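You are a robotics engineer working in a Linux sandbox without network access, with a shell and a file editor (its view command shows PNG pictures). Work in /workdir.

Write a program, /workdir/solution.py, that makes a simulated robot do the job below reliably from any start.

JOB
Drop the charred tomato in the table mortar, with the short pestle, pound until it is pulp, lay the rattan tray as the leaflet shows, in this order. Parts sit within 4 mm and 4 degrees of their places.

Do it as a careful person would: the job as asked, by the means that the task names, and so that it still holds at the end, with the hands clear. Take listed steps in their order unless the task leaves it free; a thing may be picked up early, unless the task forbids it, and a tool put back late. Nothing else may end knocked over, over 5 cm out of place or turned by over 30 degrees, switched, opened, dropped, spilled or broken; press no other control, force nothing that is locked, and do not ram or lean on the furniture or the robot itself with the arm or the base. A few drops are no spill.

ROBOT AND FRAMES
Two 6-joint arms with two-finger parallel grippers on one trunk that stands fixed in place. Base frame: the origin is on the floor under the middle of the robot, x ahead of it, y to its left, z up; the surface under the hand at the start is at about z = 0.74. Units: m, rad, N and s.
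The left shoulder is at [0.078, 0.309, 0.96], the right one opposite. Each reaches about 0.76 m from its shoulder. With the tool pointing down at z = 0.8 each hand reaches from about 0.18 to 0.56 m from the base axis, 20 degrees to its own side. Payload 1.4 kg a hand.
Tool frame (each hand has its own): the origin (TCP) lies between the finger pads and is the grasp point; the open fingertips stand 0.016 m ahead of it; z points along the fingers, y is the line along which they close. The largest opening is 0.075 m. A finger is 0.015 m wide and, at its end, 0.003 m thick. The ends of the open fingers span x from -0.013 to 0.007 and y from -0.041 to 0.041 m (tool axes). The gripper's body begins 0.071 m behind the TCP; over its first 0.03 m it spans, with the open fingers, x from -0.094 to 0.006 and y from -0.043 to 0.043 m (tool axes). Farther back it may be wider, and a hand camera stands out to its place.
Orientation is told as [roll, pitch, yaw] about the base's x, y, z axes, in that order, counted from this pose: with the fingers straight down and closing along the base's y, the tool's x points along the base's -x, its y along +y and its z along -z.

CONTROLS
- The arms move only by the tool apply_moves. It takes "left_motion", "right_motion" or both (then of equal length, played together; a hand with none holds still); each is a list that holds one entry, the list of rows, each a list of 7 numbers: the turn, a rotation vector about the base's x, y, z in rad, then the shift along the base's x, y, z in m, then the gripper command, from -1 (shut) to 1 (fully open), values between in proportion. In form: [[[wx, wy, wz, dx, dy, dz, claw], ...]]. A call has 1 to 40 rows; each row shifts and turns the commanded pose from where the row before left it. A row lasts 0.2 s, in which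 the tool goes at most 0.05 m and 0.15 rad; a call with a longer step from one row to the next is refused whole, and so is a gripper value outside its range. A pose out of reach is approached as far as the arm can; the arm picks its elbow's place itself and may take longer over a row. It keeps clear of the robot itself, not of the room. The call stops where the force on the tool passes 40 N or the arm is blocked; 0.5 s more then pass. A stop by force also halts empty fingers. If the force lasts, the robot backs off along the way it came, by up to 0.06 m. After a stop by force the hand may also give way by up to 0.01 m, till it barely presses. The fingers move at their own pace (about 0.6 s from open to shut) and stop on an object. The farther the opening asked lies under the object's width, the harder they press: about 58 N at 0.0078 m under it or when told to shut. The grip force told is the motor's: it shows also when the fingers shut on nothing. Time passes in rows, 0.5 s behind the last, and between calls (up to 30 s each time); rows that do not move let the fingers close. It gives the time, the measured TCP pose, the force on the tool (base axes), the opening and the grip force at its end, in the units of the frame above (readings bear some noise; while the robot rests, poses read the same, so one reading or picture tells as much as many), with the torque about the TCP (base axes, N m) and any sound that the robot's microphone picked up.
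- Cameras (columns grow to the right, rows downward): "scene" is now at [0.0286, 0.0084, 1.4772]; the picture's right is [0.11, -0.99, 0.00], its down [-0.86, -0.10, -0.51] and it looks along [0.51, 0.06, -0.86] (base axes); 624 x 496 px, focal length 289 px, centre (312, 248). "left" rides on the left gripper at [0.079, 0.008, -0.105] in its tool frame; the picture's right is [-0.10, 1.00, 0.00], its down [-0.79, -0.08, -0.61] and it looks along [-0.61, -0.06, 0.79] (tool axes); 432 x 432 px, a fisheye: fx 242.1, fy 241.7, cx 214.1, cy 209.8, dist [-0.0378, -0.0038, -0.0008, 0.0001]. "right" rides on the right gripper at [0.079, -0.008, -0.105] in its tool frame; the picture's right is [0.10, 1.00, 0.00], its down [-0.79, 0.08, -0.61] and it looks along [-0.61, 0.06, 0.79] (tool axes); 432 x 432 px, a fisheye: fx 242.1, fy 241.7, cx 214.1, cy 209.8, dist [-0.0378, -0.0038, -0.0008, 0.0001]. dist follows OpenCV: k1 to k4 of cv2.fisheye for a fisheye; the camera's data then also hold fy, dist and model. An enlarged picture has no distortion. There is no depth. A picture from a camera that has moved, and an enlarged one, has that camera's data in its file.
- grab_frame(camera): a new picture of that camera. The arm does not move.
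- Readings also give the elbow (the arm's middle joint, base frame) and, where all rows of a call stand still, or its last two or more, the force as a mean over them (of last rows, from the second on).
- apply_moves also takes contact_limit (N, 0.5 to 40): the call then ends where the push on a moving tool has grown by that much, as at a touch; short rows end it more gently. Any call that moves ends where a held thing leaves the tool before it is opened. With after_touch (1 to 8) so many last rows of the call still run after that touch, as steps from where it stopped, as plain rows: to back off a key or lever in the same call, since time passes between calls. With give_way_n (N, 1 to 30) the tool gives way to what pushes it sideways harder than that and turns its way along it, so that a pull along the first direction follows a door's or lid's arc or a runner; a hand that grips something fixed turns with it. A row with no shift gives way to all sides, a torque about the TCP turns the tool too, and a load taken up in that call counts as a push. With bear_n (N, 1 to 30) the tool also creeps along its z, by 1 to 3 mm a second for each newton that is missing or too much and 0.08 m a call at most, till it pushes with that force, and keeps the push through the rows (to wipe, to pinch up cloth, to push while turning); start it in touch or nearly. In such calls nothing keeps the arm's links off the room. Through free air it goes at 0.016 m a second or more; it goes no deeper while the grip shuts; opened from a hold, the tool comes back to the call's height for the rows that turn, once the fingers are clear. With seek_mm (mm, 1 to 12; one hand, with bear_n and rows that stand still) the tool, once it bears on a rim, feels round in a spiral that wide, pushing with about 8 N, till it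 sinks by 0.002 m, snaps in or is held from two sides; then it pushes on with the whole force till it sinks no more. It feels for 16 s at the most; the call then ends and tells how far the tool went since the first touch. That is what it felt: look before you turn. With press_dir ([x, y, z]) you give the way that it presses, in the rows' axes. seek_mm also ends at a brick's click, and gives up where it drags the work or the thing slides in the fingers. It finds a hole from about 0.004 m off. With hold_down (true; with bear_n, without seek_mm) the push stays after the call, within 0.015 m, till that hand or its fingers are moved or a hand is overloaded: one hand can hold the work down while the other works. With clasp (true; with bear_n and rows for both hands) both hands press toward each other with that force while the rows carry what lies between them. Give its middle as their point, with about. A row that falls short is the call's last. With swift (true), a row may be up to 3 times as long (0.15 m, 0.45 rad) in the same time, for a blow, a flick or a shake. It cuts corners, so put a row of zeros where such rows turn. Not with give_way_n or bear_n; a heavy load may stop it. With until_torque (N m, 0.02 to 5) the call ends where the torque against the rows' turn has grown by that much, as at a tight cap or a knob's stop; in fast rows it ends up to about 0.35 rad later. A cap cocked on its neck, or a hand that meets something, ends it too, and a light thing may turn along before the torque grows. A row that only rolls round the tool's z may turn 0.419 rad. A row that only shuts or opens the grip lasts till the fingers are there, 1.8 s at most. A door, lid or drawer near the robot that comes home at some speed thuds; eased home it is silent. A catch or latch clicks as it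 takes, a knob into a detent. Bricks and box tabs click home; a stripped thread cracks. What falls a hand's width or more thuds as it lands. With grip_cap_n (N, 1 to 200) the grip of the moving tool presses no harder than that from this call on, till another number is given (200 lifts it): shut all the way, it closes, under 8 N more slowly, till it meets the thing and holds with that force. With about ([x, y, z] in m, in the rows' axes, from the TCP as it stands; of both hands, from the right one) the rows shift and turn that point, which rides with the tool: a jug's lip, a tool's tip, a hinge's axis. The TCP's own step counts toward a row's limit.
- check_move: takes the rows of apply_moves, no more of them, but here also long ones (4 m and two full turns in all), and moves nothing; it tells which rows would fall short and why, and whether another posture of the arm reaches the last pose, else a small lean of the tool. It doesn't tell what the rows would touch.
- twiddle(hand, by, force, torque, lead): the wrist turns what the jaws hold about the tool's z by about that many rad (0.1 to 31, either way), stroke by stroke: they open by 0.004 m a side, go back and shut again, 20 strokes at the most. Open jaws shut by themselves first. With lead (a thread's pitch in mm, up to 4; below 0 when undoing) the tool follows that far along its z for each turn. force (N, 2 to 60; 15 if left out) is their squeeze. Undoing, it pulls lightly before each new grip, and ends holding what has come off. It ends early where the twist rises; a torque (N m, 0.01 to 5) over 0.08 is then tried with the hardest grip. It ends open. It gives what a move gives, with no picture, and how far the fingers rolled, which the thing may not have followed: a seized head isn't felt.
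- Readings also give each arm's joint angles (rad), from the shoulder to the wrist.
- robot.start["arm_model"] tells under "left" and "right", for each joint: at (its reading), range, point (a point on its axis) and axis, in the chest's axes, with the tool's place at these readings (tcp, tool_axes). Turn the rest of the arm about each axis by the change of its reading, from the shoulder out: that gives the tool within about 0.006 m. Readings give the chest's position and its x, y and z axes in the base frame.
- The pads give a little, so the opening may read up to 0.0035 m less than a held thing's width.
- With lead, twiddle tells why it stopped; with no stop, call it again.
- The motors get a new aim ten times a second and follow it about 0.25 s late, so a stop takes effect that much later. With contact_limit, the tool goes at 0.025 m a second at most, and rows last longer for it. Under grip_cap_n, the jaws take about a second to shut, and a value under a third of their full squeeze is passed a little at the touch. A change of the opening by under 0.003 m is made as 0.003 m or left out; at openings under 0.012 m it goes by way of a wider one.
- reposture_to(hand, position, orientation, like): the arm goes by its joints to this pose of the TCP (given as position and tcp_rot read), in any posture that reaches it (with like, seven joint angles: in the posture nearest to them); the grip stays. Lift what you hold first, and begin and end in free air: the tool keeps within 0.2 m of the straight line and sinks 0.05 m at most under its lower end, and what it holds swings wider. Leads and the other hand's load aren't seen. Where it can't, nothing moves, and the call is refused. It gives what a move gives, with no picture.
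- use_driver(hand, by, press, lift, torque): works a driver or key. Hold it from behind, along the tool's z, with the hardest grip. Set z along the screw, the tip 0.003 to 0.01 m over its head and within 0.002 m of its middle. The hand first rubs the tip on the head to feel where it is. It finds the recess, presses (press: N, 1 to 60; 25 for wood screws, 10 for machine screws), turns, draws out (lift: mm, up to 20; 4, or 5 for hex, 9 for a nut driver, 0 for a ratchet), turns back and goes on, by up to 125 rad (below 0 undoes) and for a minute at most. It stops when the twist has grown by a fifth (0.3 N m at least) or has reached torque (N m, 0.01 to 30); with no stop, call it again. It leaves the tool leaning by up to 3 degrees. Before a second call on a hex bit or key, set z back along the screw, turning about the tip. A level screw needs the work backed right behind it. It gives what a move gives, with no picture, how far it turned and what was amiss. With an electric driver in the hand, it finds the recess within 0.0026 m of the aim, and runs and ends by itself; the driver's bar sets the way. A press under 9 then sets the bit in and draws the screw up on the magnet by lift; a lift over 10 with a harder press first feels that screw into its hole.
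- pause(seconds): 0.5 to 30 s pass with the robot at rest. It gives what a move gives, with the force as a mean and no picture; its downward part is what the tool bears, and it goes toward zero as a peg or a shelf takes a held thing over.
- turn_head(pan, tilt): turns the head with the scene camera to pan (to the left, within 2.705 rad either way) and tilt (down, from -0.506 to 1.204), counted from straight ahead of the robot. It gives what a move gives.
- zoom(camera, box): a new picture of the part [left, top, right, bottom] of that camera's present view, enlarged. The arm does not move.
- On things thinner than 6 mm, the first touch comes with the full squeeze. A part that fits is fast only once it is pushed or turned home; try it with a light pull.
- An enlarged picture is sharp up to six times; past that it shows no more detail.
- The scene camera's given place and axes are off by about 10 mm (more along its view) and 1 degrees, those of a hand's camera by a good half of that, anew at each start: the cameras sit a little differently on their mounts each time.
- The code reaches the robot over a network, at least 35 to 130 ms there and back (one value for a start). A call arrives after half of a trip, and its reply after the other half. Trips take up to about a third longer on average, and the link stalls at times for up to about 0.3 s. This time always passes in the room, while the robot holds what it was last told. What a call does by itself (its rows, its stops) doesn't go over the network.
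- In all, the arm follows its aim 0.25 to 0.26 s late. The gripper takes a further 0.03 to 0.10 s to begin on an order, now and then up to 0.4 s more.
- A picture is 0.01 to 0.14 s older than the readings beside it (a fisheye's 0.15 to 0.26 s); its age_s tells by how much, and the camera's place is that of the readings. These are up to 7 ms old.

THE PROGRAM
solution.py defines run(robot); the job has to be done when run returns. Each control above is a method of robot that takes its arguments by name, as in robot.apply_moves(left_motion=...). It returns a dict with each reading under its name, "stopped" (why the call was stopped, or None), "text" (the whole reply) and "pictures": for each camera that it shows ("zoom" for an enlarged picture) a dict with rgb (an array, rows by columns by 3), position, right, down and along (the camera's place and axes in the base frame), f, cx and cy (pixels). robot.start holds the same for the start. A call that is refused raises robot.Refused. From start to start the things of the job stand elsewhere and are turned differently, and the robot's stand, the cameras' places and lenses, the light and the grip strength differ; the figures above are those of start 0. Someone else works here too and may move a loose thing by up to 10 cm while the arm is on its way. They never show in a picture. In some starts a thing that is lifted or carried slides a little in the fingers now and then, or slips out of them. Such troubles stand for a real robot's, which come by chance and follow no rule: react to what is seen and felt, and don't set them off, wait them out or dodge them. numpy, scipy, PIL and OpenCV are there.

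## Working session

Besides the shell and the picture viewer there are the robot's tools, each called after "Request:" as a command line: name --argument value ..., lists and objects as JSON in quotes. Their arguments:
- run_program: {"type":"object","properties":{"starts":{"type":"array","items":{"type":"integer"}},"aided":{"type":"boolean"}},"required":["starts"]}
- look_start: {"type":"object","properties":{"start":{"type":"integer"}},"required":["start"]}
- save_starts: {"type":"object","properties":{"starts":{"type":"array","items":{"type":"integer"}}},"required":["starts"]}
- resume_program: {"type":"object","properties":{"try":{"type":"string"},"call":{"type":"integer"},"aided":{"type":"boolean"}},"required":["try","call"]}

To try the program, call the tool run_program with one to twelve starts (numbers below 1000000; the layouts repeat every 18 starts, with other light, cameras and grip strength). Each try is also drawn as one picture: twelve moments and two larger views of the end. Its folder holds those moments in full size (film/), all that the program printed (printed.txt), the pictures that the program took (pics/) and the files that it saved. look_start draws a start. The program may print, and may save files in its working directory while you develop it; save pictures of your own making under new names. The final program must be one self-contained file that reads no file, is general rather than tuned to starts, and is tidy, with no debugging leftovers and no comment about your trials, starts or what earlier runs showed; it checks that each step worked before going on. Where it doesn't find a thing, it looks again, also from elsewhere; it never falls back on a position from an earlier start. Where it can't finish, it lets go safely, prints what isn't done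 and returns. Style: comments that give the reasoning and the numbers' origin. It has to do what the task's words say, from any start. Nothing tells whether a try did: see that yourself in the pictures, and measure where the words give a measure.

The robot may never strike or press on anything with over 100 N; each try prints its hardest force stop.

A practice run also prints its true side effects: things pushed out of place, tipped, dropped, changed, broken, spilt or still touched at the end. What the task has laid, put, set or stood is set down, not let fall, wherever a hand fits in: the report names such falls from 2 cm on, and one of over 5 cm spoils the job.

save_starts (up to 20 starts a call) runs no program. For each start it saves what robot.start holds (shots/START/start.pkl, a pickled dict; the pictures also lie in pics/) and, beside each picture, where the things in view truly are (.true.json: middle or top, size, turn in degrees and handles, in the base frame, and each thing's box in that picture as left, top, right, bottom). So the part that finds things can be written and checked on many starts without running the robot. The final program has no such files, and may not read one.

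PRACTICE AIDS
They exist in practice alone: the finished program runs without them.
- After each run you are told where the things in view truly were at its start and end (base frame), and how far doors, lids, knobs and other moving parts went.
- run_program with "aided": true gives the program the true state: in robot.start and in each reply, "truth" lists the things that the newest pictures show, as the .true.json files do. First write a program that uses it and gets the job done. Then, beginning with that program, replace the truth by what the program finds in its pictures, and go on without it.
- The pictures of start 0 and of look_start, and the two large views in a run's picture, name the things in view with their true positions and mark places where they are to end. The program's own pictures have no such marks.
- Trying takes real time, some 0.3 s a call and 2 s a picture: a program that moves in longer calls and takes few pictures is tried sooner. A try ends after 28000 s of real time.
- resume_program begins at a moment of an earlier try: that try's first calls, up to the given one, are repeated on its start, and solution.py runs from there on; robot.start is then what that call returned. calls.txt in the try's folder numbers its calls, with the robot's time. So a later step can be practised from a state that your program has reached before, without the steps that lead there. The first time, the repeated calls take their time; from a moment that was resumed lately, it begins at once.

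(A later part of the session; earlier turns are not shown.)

View /workdir/dev/a.png

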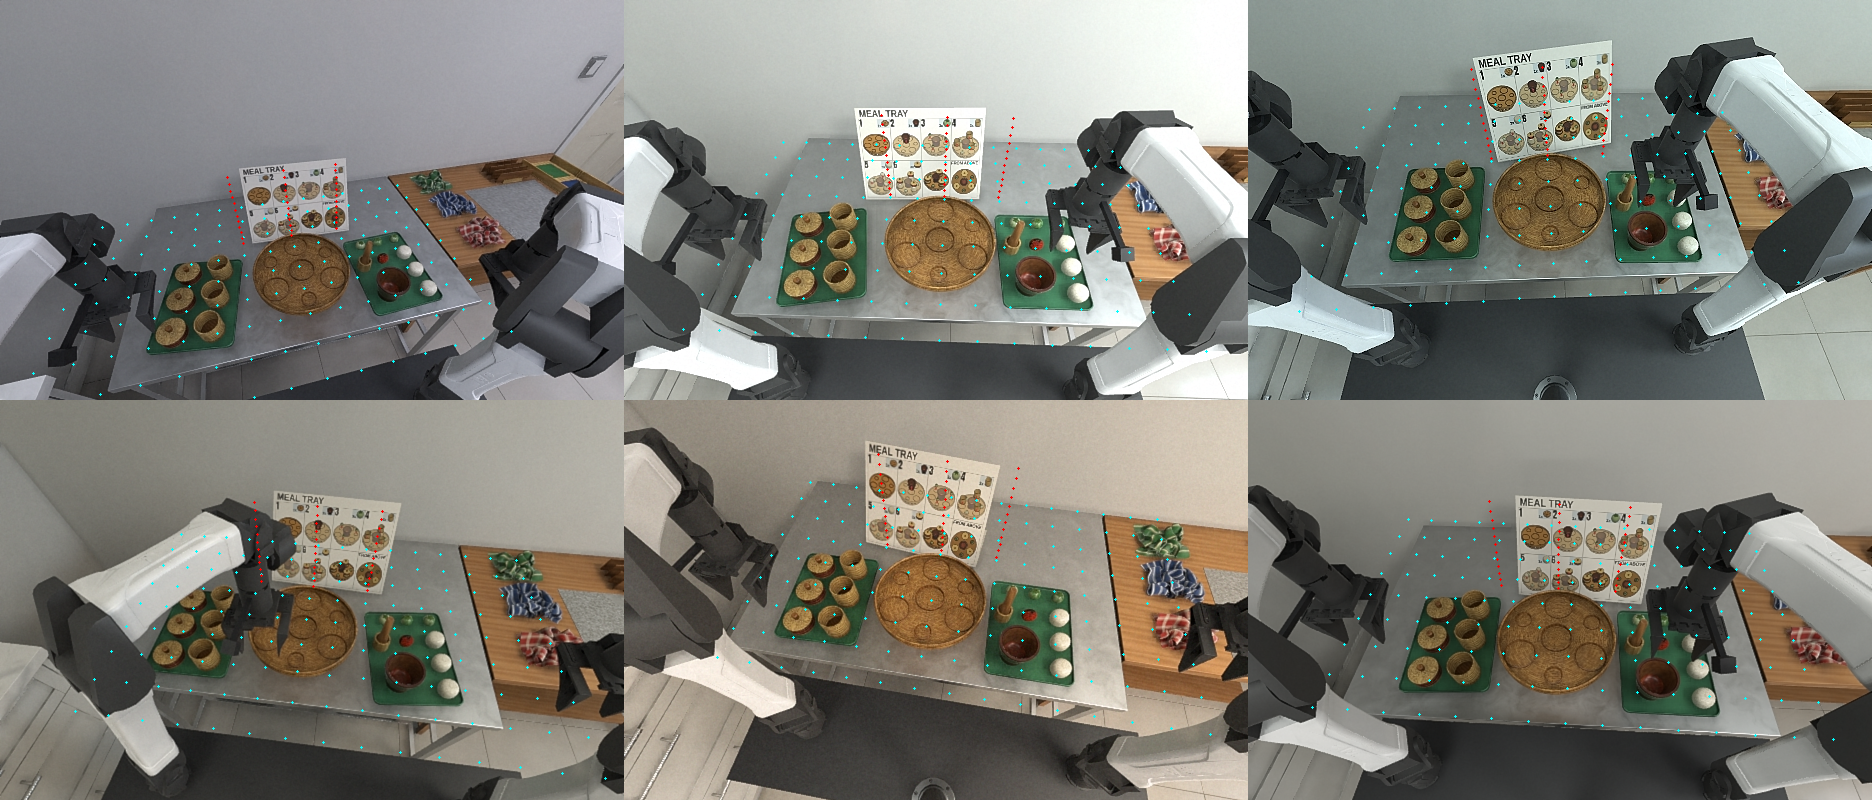

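```bash
cd /workdir; ls -la . dev dev/src runs; wc -l dev/*.py; cat dev/kin.py
```

```text
.:
total 36
drwxr-xr-x  7 agent agent 4096 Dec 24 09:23 .
drwxr-xr-x 22 root  root  4096 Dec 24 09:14 ..
drwxr-xr-x  3 agent agent 4096 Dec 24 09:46 dev
drwxr-xr-x  2 agent agent 4096 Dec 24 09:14 pics
drwxr-xr-x  7 agent agent 4096 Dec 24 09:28 runs
drwxr-xr-x 20 agent agent 4096 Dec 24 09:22 shots
-rw-r--r--  1 agent agent 5831 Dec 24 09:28 solution.py
drwxr-xr-x  3 agent agent 4096 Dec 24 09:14 start0

dev:
total 12840
drwxr-xr-x 3 agent agent    4096 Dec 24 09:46 .
drwxr-xr-x 7 agent agent    4096 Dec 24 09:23 ..
-rw-r--r-- 1 agent agent    1333 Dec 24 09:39 D.pkl
-rw-r--r-- 1 agent agent    3612 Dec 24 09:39 SC.pkl
-rw-r--r-- 1 agent agent 2170194 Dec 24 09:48 a.png
-rw-r--r-- 1 agent agent     661 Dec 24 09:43 arm.py
-rw-r--r-- 1 agent agent    1151 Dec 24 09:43 arm2.py
-rw-r--r-- 1 agent agent    1127 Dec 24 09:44 arm3.py
-rw-r--r-- 1 agent agent 2806411 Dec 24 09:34 b.png
-rw-r--r-- 1 agent agent    2882 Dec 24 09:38 ba.py
-rw-r--r-- 1 agent agent    8214 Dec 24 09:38 dims.py
-rw-r--r-- 1 agent agent    3540 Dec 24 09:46 fing.py
-rw-r--r-- 1 agent agent   49290 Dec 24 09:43 hand.pkl
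-rw-r--r-- 1 agent agent    3042 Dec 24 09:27 kin.py
-rw-r--r-- 1 agent agent 2736603 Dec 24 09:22 m0.png
-rw-r--r-- 1 agent agent 2639887 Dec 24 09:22 m1.png
-rw-r--r-- 1 agent agent 2579935 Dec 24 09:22 m2.png
-rw-r--r-- 1 agent agent     539 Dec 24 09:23 mont.py
-rw-r--r-- 1 agent agent   39051 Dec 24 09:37 poses.pkl
-rw-r--r-- 1 agent agent   18320 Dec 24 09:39 poses2.pkl
-rw-r--r-- 1 agent agent    1780 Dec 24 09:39 ring.py
-rw-r--r-- 1 agent agent    1887 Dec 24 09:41 ring2.py
drwxr-xr-x 2 agent agent    4096 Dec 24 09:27 src
-rw-r--r-- 1 agent agent    5831 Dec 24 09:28 survey.py
-rw-r--r-- 1 agent agent    2628 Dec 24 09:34 vis.py
-rw-r--r-- 1 agent agent    2373 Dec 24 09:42 weave.py
-rw-r--r-- 1 agent agent     669 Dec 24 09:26 zero.py

dev/src:
total 8
drwxr-xr-x 2 agent agent 4096 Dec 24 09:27 .
drwxr-xr-x 3 agent agent 4096 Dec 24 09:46 ..

runs:
total 28
drwxr-xr-x 7 agent agent 4096 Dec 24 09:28 .
drwxr-xr-x 7 agent agent 4096 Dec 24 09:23 ..
drwxr-xr-x 4 agent agent 4096 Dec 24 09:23 002_start1
drwxr-xr-x 4 agent agent 4096 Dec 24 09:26 003_start1
drwxr-xr-x 4 agent agent 4096 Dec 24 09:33 004_start0
drwxr-xr-x 4 agent agent 4096 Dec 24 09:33 004_start14
drwxr-xr-x 4 agent agent 4096 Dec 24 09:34 004_start3
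   12 dev/arm.py
   21 dev/arm2.py
   18 dev/arm3.py
   47 dev/ba.py
  129 dev/dims.py
   55 dev/fing.py
   54 dev/kin.py
   12 dev/mont.py
   29 dev/ring.py
   30 dev/ring2.py
   99 dev/survey.py
   45 dev/vis.py
   44 dev/weave.py
   15 dev/zero.py
  610 total
import numpy as np
from scipy.spatial.transform import Rotation
DOWN = np.diag([-1.0, 1.0, -1.0])
SIDE = {'left': 1.0, 'right': -1.0}
def rot(v): return Rotation.from_rotvec(np.asarray(v,float)).as_matrix()
def rotvec(R): return Rotation.from_matrix(R).as_rotvec()
def rx(a): c,s=np.cos(a),np.sin(a); return np.array([[1,0,0],[0,c,-s],[0,s,c]])
def ry(a): c,s=np.cos(a),np.sin(a); return np.array([[c,0,s],[0,1,0],[-s,0,c]])
def rz(a): c,s=np.cos(a),np.sin(a); return np.array([[c,-s,0],[s,c,0],[0,0,1]])
def rpy(r): return rz(r[2])@ry(r[1])@rx(r[0])@DOWN
UPPER=0.264; FORE=np.hypot(0.245,0.06); FORE_RISE=np.arctan2(0.06,0.245)
WRIST=np.array([-0.044,0,-0.1663])
LO=np.array([-2.58,-1.536,-1.536,-3.107,-1.536,-2.059]); HI=np.array([2.58,2.059,1.483,-0.035,1.536,2.059])
def base(hand): return np.array([0.06,0.3*SIDE[hand],0.96])
def ik(hand,p,R):
    """q: yaw(+z), shoulder, elbow, wrist pitch (+y), roll (+x), spin (+z)"""
    w=p+R@WRIST-base(hand)
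    q0=np.arctan2(w[1],w[0])
    M=rz(-q0)@R@DOWN
    a=-np.arcsin(np.clip(M[1,2],-1,1)); phi=np.arctan2(M[0,2],M[2,2]); b=np.arctan2(M[1,0],M[1,1])
    r=np.hypot(w[0],w[1])-0.02+0.074*np.sin(phi); z=w[2]+0.074*np.cos(phi)
    d=np.hypot(r,z)
    if d>UPPER+FORE-1e-4 or d<0.05: return None
    q1=np.arctan2(r,z)-np.arccos((UPPER**2+d*d-FORE**2)/(2*UPPER*d))
    q2=np.pi/2+FORE_RISE-np.arccos((UPPER**2+FORE**2-d*d)/(2*UPPER*FORE))
    return np.array([q0,q1,q2,phi-q1-q2,a,b])
def chain(hand,q):
    p=base(hand); pts=[p]; R=rz(q[0]); ax=[R[:,2]]
    p=p+R@[0.02,0,0]; pts.append(p); ax.append(R[:,1]); R=R@ry(q[1])
    p=p+R@[0,0,UPPER]; pts.append(p); ax.append(R[:,1]); R=R@ry(q[2])
    p=p+R@[0.245,0,0.06]; pts.append(p); ax.append(R[:,1]); R=R@ry(q[3])
    p=p+R@[0,0,-0.074]; pts.append(p); ax.append(R[:,0]); R=R@rx(q[4])
    pts.append(p); ax.append(R[:,2]); R=R@rz(q[5])@DOWN
    return p-R@WRIST,R,np.array(pts),np.array(ax)
def fk(hand,q): return chain(hand,q)[:2]
def from_read(hand,j):
    s=-SIDE[hand]
    return np.array([s*j[0],j[1],j[3]-np.pi/2,j[4]-np.pi/2,-s*(j[5]-np.pi/2),-s*j[6]])
def margin(q):
    if q is None: return -1
    return min((q-LO).min(),(HI-q).min(), q[2]+np.pi/2-FORE_RISE-0.25)
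def orient(az,tilt,spin=0): return rz(az)@ry(-tilt)@rz(spin)@DOWN
if __name__=='__main__':
    np.set_printoptions(precision=3,suppress=True,linewidth=200)
    print(ik('right',np.array([0.2343,-0.4935,1.0207]),rpy([-0.021,0.002,0])),from_read('right',[-0.716,0.073,0.0,1.588,1.468,1.588,-0.716]))
    print(ik('left',np.array([0.2837,0.429,1.018]),rpy([0.012,0.002,0])),from_read('left',[-0.442,0.101,0.0,1.569,1.468,1.583,-0.442]))
    for spin in (0,np.pi/2,2.0):
      print('spin',spin,'min tilt by distance from yaw axis',np.arange(0.25,0.76,0.025))
      for z in (0.765,0.8,0.83,0.87,0.9,0.93,0.96,1.0):
        row=[]
        for d in np.arange(0.25,0.76,0.025):
            t=next((t for t in range(0,91) if margin(ik('right',base('right')*[1,1,0]+[d,0,z],orient(0,np.radians(t),spin)))>0.03),-1)
            row.append(t)
        print(z,np.array(row))
```

```bash
cd /workdir; cat dev/vis.py dev/dims.py
```

```text
import numpy as np, cv2, json, glob, pickle, os
from kin import *
from PIL import Image
np.set_printoptions(precision=4,suppress=True,linewidth=200)
def unit(v): return v/np.maximum(np.linalg.norm(v,axis=-1,keepdims=True),1e-12)
class View:
    def __init__(s,pic):
        s.rgb=pic['rgb']; s.p=np.array(pic['position'],float)
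        u,_,vt=np.linalg.svd(np.column_stack([pic['right'],pic['down'],pic['along']])); s.R=u@vt
        s.f=np.array([pic['f'],pic.get('fy',pic['f'])]); s.c=np.array([pic['cx'],pic['cy']])-0.5
        s.dist=pic.get('dist'); s.size=np.array(s.rgb.shape[1::-1])
        s.p0,s.R0=s.p.copy(),s.R.copy()
        l=np.log(cv2.GaussianBlur(s.rgb.astype(np.float32),(0,0),0.7)+12)
        s.feat=np.dstack([l.mean(2),2.5*(l[...,0]-l[...,1]),1.5*(l[...,1]-l[...,2])]).astype(np.float32)
    def bend(s,t):
        k=s.dist; t2=t*t; return t*(1+t2*(k[0]+t2*(k[1]+t2*(k[2]+t2*k[3]))))
    def project(s,P):
        q=(P-s.p)@s.R
        if s.dist is None: return q[...,:2]/np.maximum(q[...,2:],1e-4)*s.f+s.c
        r=np.maximum(np.linalg.norm(q[...,:2],axis=-1,keepdims=True),1e-9)
        return q[...,:2]/r*s.bend(np.minimum(np.arctan2(r,q[...,2:]),1.7))*s.f+s.c
    def rays(s,uv):
        m=(np.asarray(uv,float)-s.c)/s.f
        if s.dist is not None:
            r=np.maximum(np.linalg.norm(m,axis=-1,keepdims=True),1e-9); t=r
            for _ in range(8): t=t+r-s.bend(t)
            m=m/r*np.tan(np.minimum(t,1.5))
        return unit(np.concatenate([m,np.ones_like(m[...,:1])],-1))@s.R.T
    def plane(s,uv,z):
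        d=s.rays(uv); return s.p+d*((z-s.p[2])/d[...,2:])
    def inside(s,uv,m=3): return ((uv>m)&(uv<s.size-1-m)).all(-1)
def sample(img,uv):
    return cv2.remap(img,uv.astype(np.float32),None,cv2.INTER_LINEAR,borderMode=cv2.BORDER_REPLICATE)
def load(f):
    d=json.load(open(f.replace('.png','.json'))); d['rgb']=np.array(Image.open(f).convert('RGB')); v=View(d); v.name=f; return v
def mont(ims,out,cols):
    h=max(i.shape[0] for i in ims); w=max(i.shape[1] for i in ims); W=np.zeros((h*((len(ims)+cols-1)//cols),w*min(cols,len(ims)),3),np.uint8)
    for k,i in enumerate(ims): W[h*(k//cols):h*(k//cols)+i.shape[0],w*(k%cols):w*(k%cols)+i.shape[1]]=i
    Image.fromarray(W).save(out)
def draw(v,pts,scale=2,img=None,col=(0,255,255),r=0):
    if img is None: img=cv2.resize(v.rgb,None,fx=scale,fy=scale,interpolation=cv2.INTER_CUBIC)
    for u in np.round((pts+0.5)*scale-0.5).astype(int):
        if abs(u).max()<9999: cv2.circle(img,tuple(int(x) for x in u),r,col,-1)
    return img
def truth(s): return json.load(open(f'/workdir/shots/{s}/pics/000_scene.true.json'))['things']
from vis import *
from scipy.optimize import least_squares
import scipy.sparse as sp
D=dict(b_r=38,b_rt=38,b_ri=35,b_fl=8,b_band=8, l_r=43,l_h=30,l_k0=9,l_k1=10,l_kh=49,l_k2=8,
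 m_f=36,m_fh=10,m_w=34,m_wh=14,m_b=51,m_bh=75,m_r=54,m_ri=46,m_fr=30,m_fl=22,
 p_r=16,p_h1=30,p_r2=13,p_h2=70,p_r3=11.5,p_h3=135,p_r4=7, c_r=25,c_h=40,c_ri=21,
 s_r=27,s_n=2.5,s_h=44, a_r=19,a_n=2.1,a_h=34, t_r=168,t_h=82,t_r2=165,t_r0=163,t_h0=62,t_ri=160,t_fl=66,t_rf=158)
D.update(l_r0=42.5,l_b=28,l_h=32,l_h2=33,l_k0=8,l_k1=9,m_r=55.5,b_fl=10,b_r=37.5,t_r0=165,t_h0=56,m_fl=26,m_fr=32,m_ri=47,c_h=42)
if os.path.exists('D.pkl'): D.update(pickle.load(open('D.pkl','rb')))
def sup(r,h,n):
    t=np.linspace(-np.pi/2,np.pi/2,15); return np.column_stack([r*np.abs(np.cos(t))**(2/n),h/2*(1+np.sign(np.sin(t))*np.abs(np.sin(t))**(2/n))])
def profiles(d):
    g=type('o',(),d)
    P={'rice basket':([(0,0),(g.b_r,0),(g.b_r,g.b_band),(g.b_rt,68),(g.b_ri,68),(g.b_ri,g.b_fl),(0,g.b_fl)],[2,5]),
    'basket lid':([(0,0),(g.l_r0,0),(g.l_r0,g.l_b),(g.l_r,g.l_h),(g.l_k0,g.l_h2),(g.l_k1,g.l_kh),(g.l_k2,52),(0,52)],[2,4]),
    'table mortar':([(0,0),(g.m_f,0),(g.m_f,g.m_fh),(g.m_w,g.m_wh),(g.m_b,g.m_bh),(g.m_r,g.m_bh+2),(g.m_r,83),(g.m_ri,83),(g.m_fr,g.m_fl),(0,g.m_fl)],[8]),
    'short pestle':([(0,0),(12,3),(g.p_r,12),(g.p_r,g.p_h1),(g.p_r2,g.p_h2),(g.p_r3,g.p_h3),(g.p_r4,140),(0,140)],[]),
    'cup':([(0,0),(g.c_r,0),(g.c_r,g.c_h),(g.c_ri,g.c_h),(g.c_ri,1),(0,1)],[]),
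    'sticky rice ball':(sup(g.s_r,g.s_h,g.s_n),[]),'round aubergine':(sup(g.a_r,g.a_h,g.a_n),[]),'charred tomato':(sup(22,32,2),[]),
    'rattan tray':([(0,0),(120,0),(110,g.t_h0-1),(g.t_r0,g.t_h0),(g.t_r,g.t_h),(g.t_r2,86),(g.t_ri,86),(g.t_rf,g.t_fl),(0,g.t_fl)],[])}
    return {k:(np.array(v[0],float)/1000,v[1]) for k,v in P.items()}
def outline(prof,creases,e,step):
    """params (i,f,alpha,kind) for upright body, e = eye relative to foot"""
    Dh,az=np.hypot(e[0],e[1]),np.arctan2(e[1],e[0]); d=np.diff(prof,axis=0); n=unit(np.column_stack([d[:,1],-d[:,0]])); out=[]
    for i in range(len(d)):
        if abs(n[i,0])>1e-6 and n[i,0]>0:
            c=(prof[i,0]-n[i,1]*(e[2]-prof[i,1])/n[i,0])/Dh
            if abs(c)<1:
                k=max(1,int(np.linalg.norm(d[i])/step))
                for f in (np.arange(k)+.5)/k:
                    for sg in(1,-1):
                        a=az+sg*np.arccos(c); out.append((i,f,a,d[i,0]*np.cos(a),d[i,0]*np.sin(a),d[i,1],n[i,0]*np.cos(a),n[i,0]*np.sin(a),n[i,1],1))
        if i:
            k=max(8,int(2*np.pi*prof[i,0]/step)); al=np.arange(k)*2*np.pi/k
            fa,fb=[n[j,0]*(Dh*np.cos(al)-prof[i,0])+n[j,1]*(e[2]-prof[i,1])>0 for j in(i-1,i)]
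            convex=d[i-1,0]*d[i,1]-d[i-1,1]*d[i,0]>0; m=n[i-1]+n[i]
            for a,x,y in zip(al+az,fa,fb):
                if (x!=y and convex) or (x and y and i in creases): out.append((i,0,a,-np.sin(a),np.cos(a),0,m[0]*np.cos(a),m[0]*np.sin(a),m[1],x!=y))
    return np.array(out)
def pts(prof,o):
    i=o[:,0].astype(int); rh=prof[i]+(prof[i+1]-prof[i])*o[:,1:2]
    return np.column_stack([rh[:,0]*np.cos(o[:,2]),rh[:,0]*np.sin(o[:,2]),rh[:,1]])
def hit(prof,e,d):
    a,b=prof[:-1],prof[1:]; dh=b[:,1]-a[:,1]; dh=np.where(abs(dh)<1e-5,1e-5,dh); k=(b[:,0]-a[:,0])/dh
    r0=a[:,0]+k*(e[2]-a[:,1]); kd=d[:,2:]*k
    A=(d[:,:2]**2).sum(1)[:,None]-kd**2; B=(d[:,:2]@e[:2])[:,None]-r0*kd; C=e[:2]@e[:2]-r0**2
    disc=B*B-A*C; s=np.sqrt(np.maximum(disc,0)); best=np.full(len(d),9.)
    for t in((-B-s)/A,(-B+s)/A):
        f=(e[2]+t*d[:,2:]-a[:,1])/dh
        best=np.minimum(best,np.where((disc>0)&(f>=0)&(f<=1)&(t>0),t,9).min(1))
    return best
def edges(v,things,PR,step=5):
    res=[]
    for k,(n,p) in enumerate(things):
        if n=='charred tomato': continue
        dist=np.linalg.norm(v.p-p); o=outline(*PR[n],v.p-p,step*dist/v.f[0]); P=pts(PR[n][0],o)+p
        uv=v.project(P); ok=v.inside(uv,6)&((P-v.p)@v.R[:,2]>0.02)
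        if v.dist is not None: ok&=np.linalg.norm(uv-v.c,axis=1)<225
        if not ok.any(): continue
        o,P,uv=o[ok],P[ok],uv[ok]; t=unit(v.project(P+1e-5*unit(o[:,3:6]))-uv); nn=np.column_stack([-t[:,1],t[:,0]])
        nn*=np.sign(((v.project(P+1e-5*o[:,6:9])-uv)*nn).sum(1))[:,None]
        d=v.rays(uv+1.5*nn); h=np.min([hit(PR[m][0],v.p-q,d) for m,q in things],0)
        ok=h>np.linalg.norm(P-v.p,axis=1)-0.006
        if ok.any(): res.append((k,o[ok],uv[ok],nn[ok],h[ok]>8))
    return res
def search(v,uv,nn,free,rng):
    s=np.arange(-rng-1,rng+1.01,0.5); t=np.column_stack([nn[:,1],-nn[:,0]])
    F=np.mean([sample(v.feat,uv[:,None]+nn[:,None]*s[:,None]+t[:,None]*j) for j in(-2,-1,0,1,2)],0)
    C=np.mean([sample(v.rgb.astype(np.float32),uv[:,None]+nn[:,None]*s[:,None]+t[:,None]*j) for j in(-2,-1,0,1,2)],0)
    g=F[:,:-4]-F[:,4:]; m=np.linalg.norm(g,axis=2); s=s[2:-2]
    w=g[...,1]/2.5+g[...,2]/1.5
    m=np.where(free[:,None],np.minimum(m,np.maximum(w,0)*4),m)
    j=np.argmax(m*np.exp(-0.5*(s/rng)**2),1); r=np.arange(len(uv))
    lin=np.linalg.norm(C[:,:-4]-C[:,4:],axis=2)**3*(abs(s-s[j][:,None])<=1.6)
    return (lin*s).sum(1)/(lin.sum(1)+1e-9),m[r,j]>0.12
def gripmask(v):
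    l=np.log(cv2.GaussianBlur(v.rgb.astype(np.float32),(0,0),1.5)+12)
    m=((np.ptp(l,axis=2)<0.13)&(l.mean(2)<np.log(90))).astype(np.uint8)
    m=cv2.morphologyEx(m,cv2.MORPH_OPEN,np.ones((5,5),np.uint8))
    return cv2.dilate(m,np.ones((9,9),np.uint8))
def coarse(v,things,PR,span=0.14):
    E=edges(v,things,PR); P=np.vstack([(pts(PR[things[k][0]][0],o)+things[k][1])[fr] for k,o,uv,nn,fr in E]); N=np.vstack([nn[fr] for k,o,uv,nn,fr in E])
    w=cv2.GaussianBlur(np.clip(v.feat[...,1]/2.5+v.feat[...,2]/1.5,-.4,.6),(0,0),v.f[0]*0.012); G=np.dstack(np.gradient(w)[::-1]); best=(-1,)
    sh=np.stack(np.meshgrid(*[np.arange(-span,span,0.01)]*2),-1).reshape(-1,2); R0=v.R.copy()
    for roll in np.arange(-span,span+.01,0.02):
        v.R=R0@rz(roll); u=v.project(P); R1=v.R
        J=[]
        for ax in range(2): v.R=R1@rot(np.eye(3)[ax]*1e-4); J.append((v.project(P)-u)/1e-4)
        U=u+sh[:,0,None,None]*J[0]+sh[:,1,None,None]*J[1]
        sc=(-(sample(G,U)*N).sum(2)*v.inside(U)).sum(1); j=sc.argmax()
        if sc[j]>best[0]: best=(sc[j],R1@rot([*sh[j],0]))
    v.R=best[1]
def collect(v,things,PR,rng):
    out=[]
    for k,o,uv,nn,fr in edges(v,things,PR):
        d,ok=search(v,uv,nn,fr,rng)
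        if hasattr(v,'mask'): ok&=sample(v.mask,uv[None])[0]==0
        if ok.any(): out.append((k,o[ok],(uv+nn*d[:,None])[ok],nn[ok]))
    return out
def refine(vs,things,PR,rngs):
    for rng in rngs:
        M=[collect(v,things,PR,rng) for v in vs]; p0,R0=vs[0].p.copy(),vs[0].R.copy()
        A=[(v,np.vstack([pts(PR[things[k][0]][0],o)+things[k][1] for k,o,u,n in m]),np.vstack([x[2] for x in m]),np.vstack([x[3] for x in m])) for v,m in zip(vs,M) if m]
        def f(x):
            for v in vs: v.p=p0+x[:3]; v.R=rot(x[3:])@R0
            return np.concatenate([((v.project(P)-u)*n).sum(1) for v,P,u,n in A])
        r=least_squares(f,np.zeros(6),loss='cauchy',f_scale=rng/5,x_scale=1e-3); e=f(r.x)
    return len(e),np.median(abs(e))
def scene(s):
    T=[(t['name'],np.array([*t['centre'][:2],t['foot_top_z'][0]])) for t in truth(s) if t['name']!='serving tray']
    return T+[('cup',p) for n,p in T if n=='short pestle']
def overlay(v,things,PR,scale=1.5): return draw(v,np.vstack([e[2] for e in edges(v,things,PR,3)]),scale)
if __name__=='__main__':
    PR=profiles(D); out={}
    for s in (0,3,14):
        T=scene(s); fs=sorted(glob.glob(f'../runs/004_start{s}/pics/*.png'))[3:]; V=[load(f) for f in fs]
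        S=[v for v in V if v.size[0]==624 and 'zoom' in v.name][:11]
        coarse(S[3],T,PR,0.04)
        for v in S: v.R=S[3].R
        print(s,refine(S,T,PR,(16,10,6,4)),S[0].p-S[0].p0,np.degrees(rotvec(S[0].R@S[0].R0.T)))
        for v in S: out[v.name]=(v.p,v.R)
        for v in V:
            if v.size[0]==432:
                v.mask=gripmask(v)
                try: coarse(v,T,PR); q=refine([v],T,PR,(14,10,7,5,3))
                except Exception as e: print(v.name,e); continue
                print(v.name[-13:-4],q[0],round(q[1],2),end=' | '); out[v.name]=(v.p,v.R,q)
        if s==3: mont([overlay(S[i],T,PR) for i in (0,4,5,7)],'a.png',2)
    pickle.dump(out,open('poses.pkl','wb'))
```

```bash
cd /workdir; cat dev/weave.py dev/arm.py dev/arm2.py dev/arm3.py dev/fing.py
```

```text
from dims import *
poses=pickle.load(open('poses2.pkl','rb')); SC=pickle.load(open('SC.pkl','rb')); PR=profiles(D)
RES=0.0007; Z=0.8085
def grid(c):
    g=np.arange(-0.2,0.2,RES); X,Y=np.meshgrid(g,g); return np.stack([X+c[0],Y+c[1],0*X+Z],-1)
def flat(v,G):
    uv=v.project(G); g=np.log(sample(v.rgb[...,:2].astype(np.float32).mean(2),uv)+12)
    return (cv2.GaussianBlur(g,(0,0),0.9)-cv2.GaussianBlur(g,(0,0),4))*v.inside(uv)
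def match(v,G,ref,rng,h=14):
    a=flat(v,G); P=[];U=[];n=len(G)
    for i in range(70,n-70,16):
        for j in range(70,n-70,16):
            if np.hypot(i-n/2,j-n/2)*RES>0.14: continue
            w=a[i-h-rng:i+h+rng+1,j-h-rng:j+h+rng+1]
            if w.std()<0.005: continue
            m=cv2.matchTemplate(w,ref[i-h:i+h+1,j-h:j+h+1],cv2.TM_CCOEFF_NORMED); y,x=np.unravel_index(m.argmax(),m.shape)
            if m[y,x]>(0.5 if rng>8 else 0.65) and 0<x<2*rng and 0<y<2*rng:
                dx=0.5*(m[y,x-1]-m[y,x+1])/(m[y,x-1]+m[y,x+1]-2*m[y,x]-1e-9); dy=0.5*(m[y-1,x]-m[y+1,x])/(m[y-1,x]+m[y+1,x]-2*m[y,x]-1e-9)
                P.append(G[i,j]); U.append(G[i,j]+np.array([x-rng+dx,y-rng+dy,0])*RES)
    P,U=np.array(P),np.array(U)
    if len(P)<8: return None
    _,ok=cv2.findHomography(P[:,:2],U[:,:2],cv2.RANSAC,0.001); ok=ok[:,0]>0
    return P[ok],v.project(U[ok]),len(ok)
out=[]
for s in SC:
    c=[p for n,p in SC[s] if n=='rattan tray'][0]; G=grid(c)
    f=f'../runs/004_start{s}/pics/003_zoom.png'; sv=load(f); sv.p,sv.R=poses[f]; sv.f*=1.0015; ref=flat(sv,G); hand='left'
    for f in sorted(glob.glob(f'../runs/004_start{s}/pics/*.png'))[3:]:
        v=load(f)
        if 'right' in f: hand='right'
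        if v.size[0]!=432: continue
        good=False
        for rng in (54,8,3):
            m=match(v,G,ref,rng)
            if m is None or len(m[0])<10: break
            p0,R0=v.p,v.R
            def fn(x): v.p=p0+x[:3]; v.R=rot(x[3:])@R0; return (v.project(m[0])-m[1]).ravel()
            r=least_squares(fn,np.zeros(6),loss='cauchy',f_scale=0.5,x_scale=1e-3); e=fn(r.x)
        else: good=True
        if good:
            print(s,f[-13:-4],len(m[0]),round(np.median(abs(e)),2),np.round((v.p-poses[f][0])*1000,1) if f in poses else '',end=' | ')
            out.append((s,hand,f,v.p0,v.R0,v.p,v.R,len(m[0])))
        elif f in poses: out.append((s,hand,f,v.p0,v.R0,*poses[f],0))
pickle.dump(out,open('hand.pkl','wb'))
from vis import *
np.set_printoptions(precision=2)
S=pickle.load(open('../shots/0/start.pkl','rb')); MO={}
for h in SIDE:
    acc=[]
    for s in range(18):
        S=pickle.load(open(f'../shots/{s}/start.pkl','rb')); v=View(S['pictures'][h]); R=rpy(S[h+'_tcp_rot']); acc.append([*(R.T@(v.p-S[h+'_position'])),*rotvec(R.T@v.R)])
    m=np.mean(acc,0); MO[h]=(m[:3],rot(m[3:]))
O=[]
for s,h,f,p0,R0,p,R,n in pickle.load(open('hand.pkl','rb')):
    t,M=MO[h]; Ra=R0@M.T; pa=p0-Ra@t; Rb=R@M.T; pb=p-Rb@t; q=ik(h,pa,Ra); O.append((s,h,f,q,p,R,n))
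    if __name__=='__main__' and s==3: print(s,h[0],f[-13:-4],n,q,np.round((pb-pa)*1000,1),np.degrees(rotvec(Rb@Ra.T)))
from arm import *
from scipy.optimize import least_squares
def torque(h,q):
    p,R,P,A=chain(h,q); pts=[((P[1]+P[2])/2,1.3,1),((P[2]+P[3])/2,0.9,2),((P[3]+P[4])/2,0.8,3),(p+R@[-.04,0,-.1],0.7,5)]
    return np.array([sum(np.cross(c-P[j],[0,0,-9.8*m])@A[j] for c,m,k in pts if k>=j) for j in range(6)])
def model(h,q,x):
    p,R=fk(h,q+x[:6]+torque(h,q)*np.r_[0,x[12:15],0,0]); t,M=MO[h]; return p+R@(t+x[6:9])+x[15:18],R@rot(x[9:12])@M
for flex,b in((1e-6,1e-6),(0.003,1e-6),(0.003,0.003)):
 for s in (0,3,14):
  for h in SIDE:
    o=[x for x in O if x[0]==s and x[1]==h and (x[6]==0 or x[6]>100)]
    sig=np.r_[[.05]*6,[.005]*3,[.01]*3,[flex]*3,[b]*3]
    def f(x,raw=False):
        e=[]
        for _,_,fn,q,p,R,n in o:
            pm,Rm=model(h,q,x); t=-MO[h][1].T@MO[h][0]; e.append([*((p+R@t-pm-Rm@t)*1000),*np.degrees(rotvec(R@Rm.T))])
        e=np.array(e)
        return e if raw else np.r_[(e/[1,1,1,.2,.2,.2]).ravel(),x/sig]
    r=least_squares(f,np.zeros(18),x_scale=sig); e=f(r.x,True)
    print(s,h[0],'rms',e.std(0),'q',np.degrees(r.x[:6]),'t',r.x[6:9]*1000,'r',np.degrees(r.x[9:12]),'fl',r.x[12:]*1000 if flex>1e-5 else '')
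print(MO)
exec(open('arm2.py').read().split("def model")[0])
def model(h,q,x):
    tq=torque(h,q); p,R=fk(h,q+x[:6]+tq*np.r_[0,x[12:15],x[18],0]+np.r_[0,0,0,x[22]*np.tanh(tq[3]/.03),x[19]*np.tanh(np.sin(q[5])*4),0]); t,M=MO[h]; B=rot([x[20],x[21],0]); return base(h)+B@(p+R@(t+x[6:9])-base(h))+x[15:18],B@R@rot(x[9:12])@M
for br in (1e-6,.01):
 for s in (0,3,14):
  for h in SIDE:
    o=[x for x in O if x[0]==s and x[1]==h and (x[6]==0 or x[6]>100)]
    sig=np.r_[[.05]*6,[.005]*3,[.01]*3,[.003]*3,[.02]*3,1e-6,.02,br,br,1e-6]
    def f(x,raw=False):
        e=[]
        for _,_,fn,q,p,R,n in o:
            pm,Rm=model(h,q,x); t=-MO[h][1].T@MO[h][0]; e.append([*(rz(-q[0])@(p+R@t-pm-Rm@t)*1000),*np.degrees(rz(-q[0])@rotvec(R@Rm.T))])
        e=np.array(e)
        return e if raw else np.r_[(e/[.7,.7,.7,.15,.15,.15]).ravel(),x/sig]
    r=least_squares(f,np.zeros(23),x_scale=sig); e=f(r.x,True)
    print(s,h[0],'rms',e.std(0),'q',np.degrees(r.x[:6]),'t',r.x[6:9]*1000,'fl',r.x[12:15]*1000,'b',r.x[15:18]*1000,'bl',np.degrees(r.x[19:22]))
    if s==0 and h=='left' and br<1e-5:
        for a,b in zip(o,e): print('   ',a[3],b,a[6])
from arm import *
from scipy.optimize import least_squares
np.set_printoptions(precision=1)
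V=[]
for s in range(18):
    S=pickle.load(open(f'../shots/{s}/start.pkl','rb'))
    for h in SIDE:
        v=View(S['pictures'][h]); v.p,v.R=MO[h]; v.h=h; v.s=s; v.w=0.075; V.append(v)
for l in pickle.load(open('../runs/004_start3/log.pkl','rb'))['log']:
    h=l['kind']
    if h in SIDE and 'dist' not in l['pic']:
        v=View(l['pic']); v.p,v.R=MO[h]; v.h=h; v.s=3; v.w=l['read'][h+'_grip_width']; V.append(v)
# rear root, rear tip, tip inner, tip outer, outer mid, outer knee
g0=np.array([[-50,0,-40],[-6,0,13],[3,0.3,16],[3,2.7,16],[5,4,8],[5,16,-30]],float)
F=[(0,f) for f in np.linspace(.05,.95,14)]+[(1,.5),(2,.5),(2,.4),(2,.6),(3,.5)]+[(4,f) for f in np.linspace(.05,.95,14)]
I=np.array([a for a,b in F]); FF=np.array([b for a,b in F])[:,None]
def model(g,w):
    P=(g[I]+(g[I+1]-g[I])*FF)/1000+[0,w/2,0]; T=unit(g[I+1]-g[I]); m=[1,-1,1]
    return np.vstack([P,P*m]),np.vstack([T,-T*m])
def nrm(v,P,T):
    u=v.project(P); t=unit(v.project(P+1e-5*T)-u); return u,np.column_stack([t[:,1],-t[:,0]])
def light(v):
    c=cv2.GaussianBlur(v.rgb.astype(np.float32),(0,0),0.6); return c.max(2)
g=g0.copy(); M={}
for v in V[:36]:
    P,T=model(g,v.w); G=np.dstack(np.gradient(cv2.GaussianBlur(np.log(light(v)+10),(0,0),1.5))[::-1]); u,n=nrm(v,P,T)
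    sh=np.stack(np.meshgrid(np.arange(-14,15),np.arange(-14,15),np.arange(-24,25,3)),-1).reshape(-1,3)@v.R.T/1000
    sc=np.clip((sample(G,v.project(P-sh[:,None]))*n).sum(2),-.02,.06).sum(1); M[v.s,v.h]=np.r_[sh[sc.argmax()],0,0,0]
K=list(M)
for rng in (6,4,3,3,2,2):
    A=[]
    for v in V:
        m=M[v.s,v.h]; v.p=MO[v.h][0]+m[:3]; v.R=rot(m[3:])@MO[v.h][1]; u,n=nrm(v,*model(g,v.w)); s=np.arange(-rng-1,rng+1.01,.25)
        L=sample(light(v),u[:,None]+n[:,None]*s[:,None]); d=L[:,8:]-L[:,:-8]; s=s[4:-4]; j=(d/(L[:,:-8]+10)).argmax(1); w=np.maximum(d,0)**3*(abs(s-s[j,None])<1.6)+1e-9
        A.append((u+n*((w*s).sum(1)/w.sum(1))[:,None],n,(d.max(1)>12)&((np.r_[I,I]>1)|(v.w>.02))))
    def f(x):
        gg=x[:18].reshape(6,3); e=[]
        for v,(u,n,ok) in zip(V,A):
            i=18+6*K.index((v.s,v.h)); v.p=MO[v.h][0]+x[i:i+3]; v.R=rot(x[i+3:i+6])@MO[v.h][1]; r=((v.project(model(gg,v.w)[0])-u)*n).sum(1)[ok]/0.3
            e.append(np.sign(r)*np.sqrt(2*np.log1p(r*r/2)))
        return np.concatenate(e+[((gg-g0)/[[8,2,.1],[3,1,.1],[3,.1,.3],[3,.1,.3],[3,3,.1],[5,5,.1]]).ravel(),(x[18:].reshape(-1,6)/[.005,.005,.005,.007,.007,.007]).ravel()])
    x=np.r_[g.ravel(),np.ravel([M[k] for k in K])]; x=least_squares(f,x,x_scale=np.r_[np.ones(18),np.ones(len(x)-18)*1e-3],max_nfev=5).x; g=x[:18].reshape(6,3)
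    for i,k in enumerate(K): M[k]=x[18+6*i:24+6*i]
print(g); X=np.array([np.r_[MO[k[1]][1].T@M[k][:3]*1000,np.degrees(M[k][3:])] for k in K]); print(X.mean(0),X.std(0),abs(X).max(0))
for k in K:
    if k[0] in(0,3,14): print(k,M[k][:3]*1000,np.degrees(M[k][3:]))
hull=np.array([[7,0,14],[7,4,14],[2,0,17],[2,4,17],[-6,0,14],[-50,0,-38],[-80,0,-72],[7,0,-72],[7,21,-72],[3,19,-35],[-30,30,-50],[-30,32,-72],[-10,32,-90],[-10,0,-90]])/1000
ims=[]
for v in [V[8],V[11],V[46],V[47],V[-2],V[36]]:
    im=draw(v,v.project(model(g,v.w)[0]),1.4,r=1)
    for sg in(1,-1):
        P=(hull+[0,v.w/2,0])*[1,sg,1]; P=(P[:,None]+P[None])/2
        cv2.polylines(im,[cv2.convexHull((v.project(P.reshape(-1,3))*1.4).astype(np.int32))],True,(255,0,255))
    ims.append(draw(v,v.project(np.array([[-.09,y,-.071] for y in np.linspace(-.06,.06,30)])),1.4,im,(255,255,0),1))
mont(ims,'a.png',3)
```

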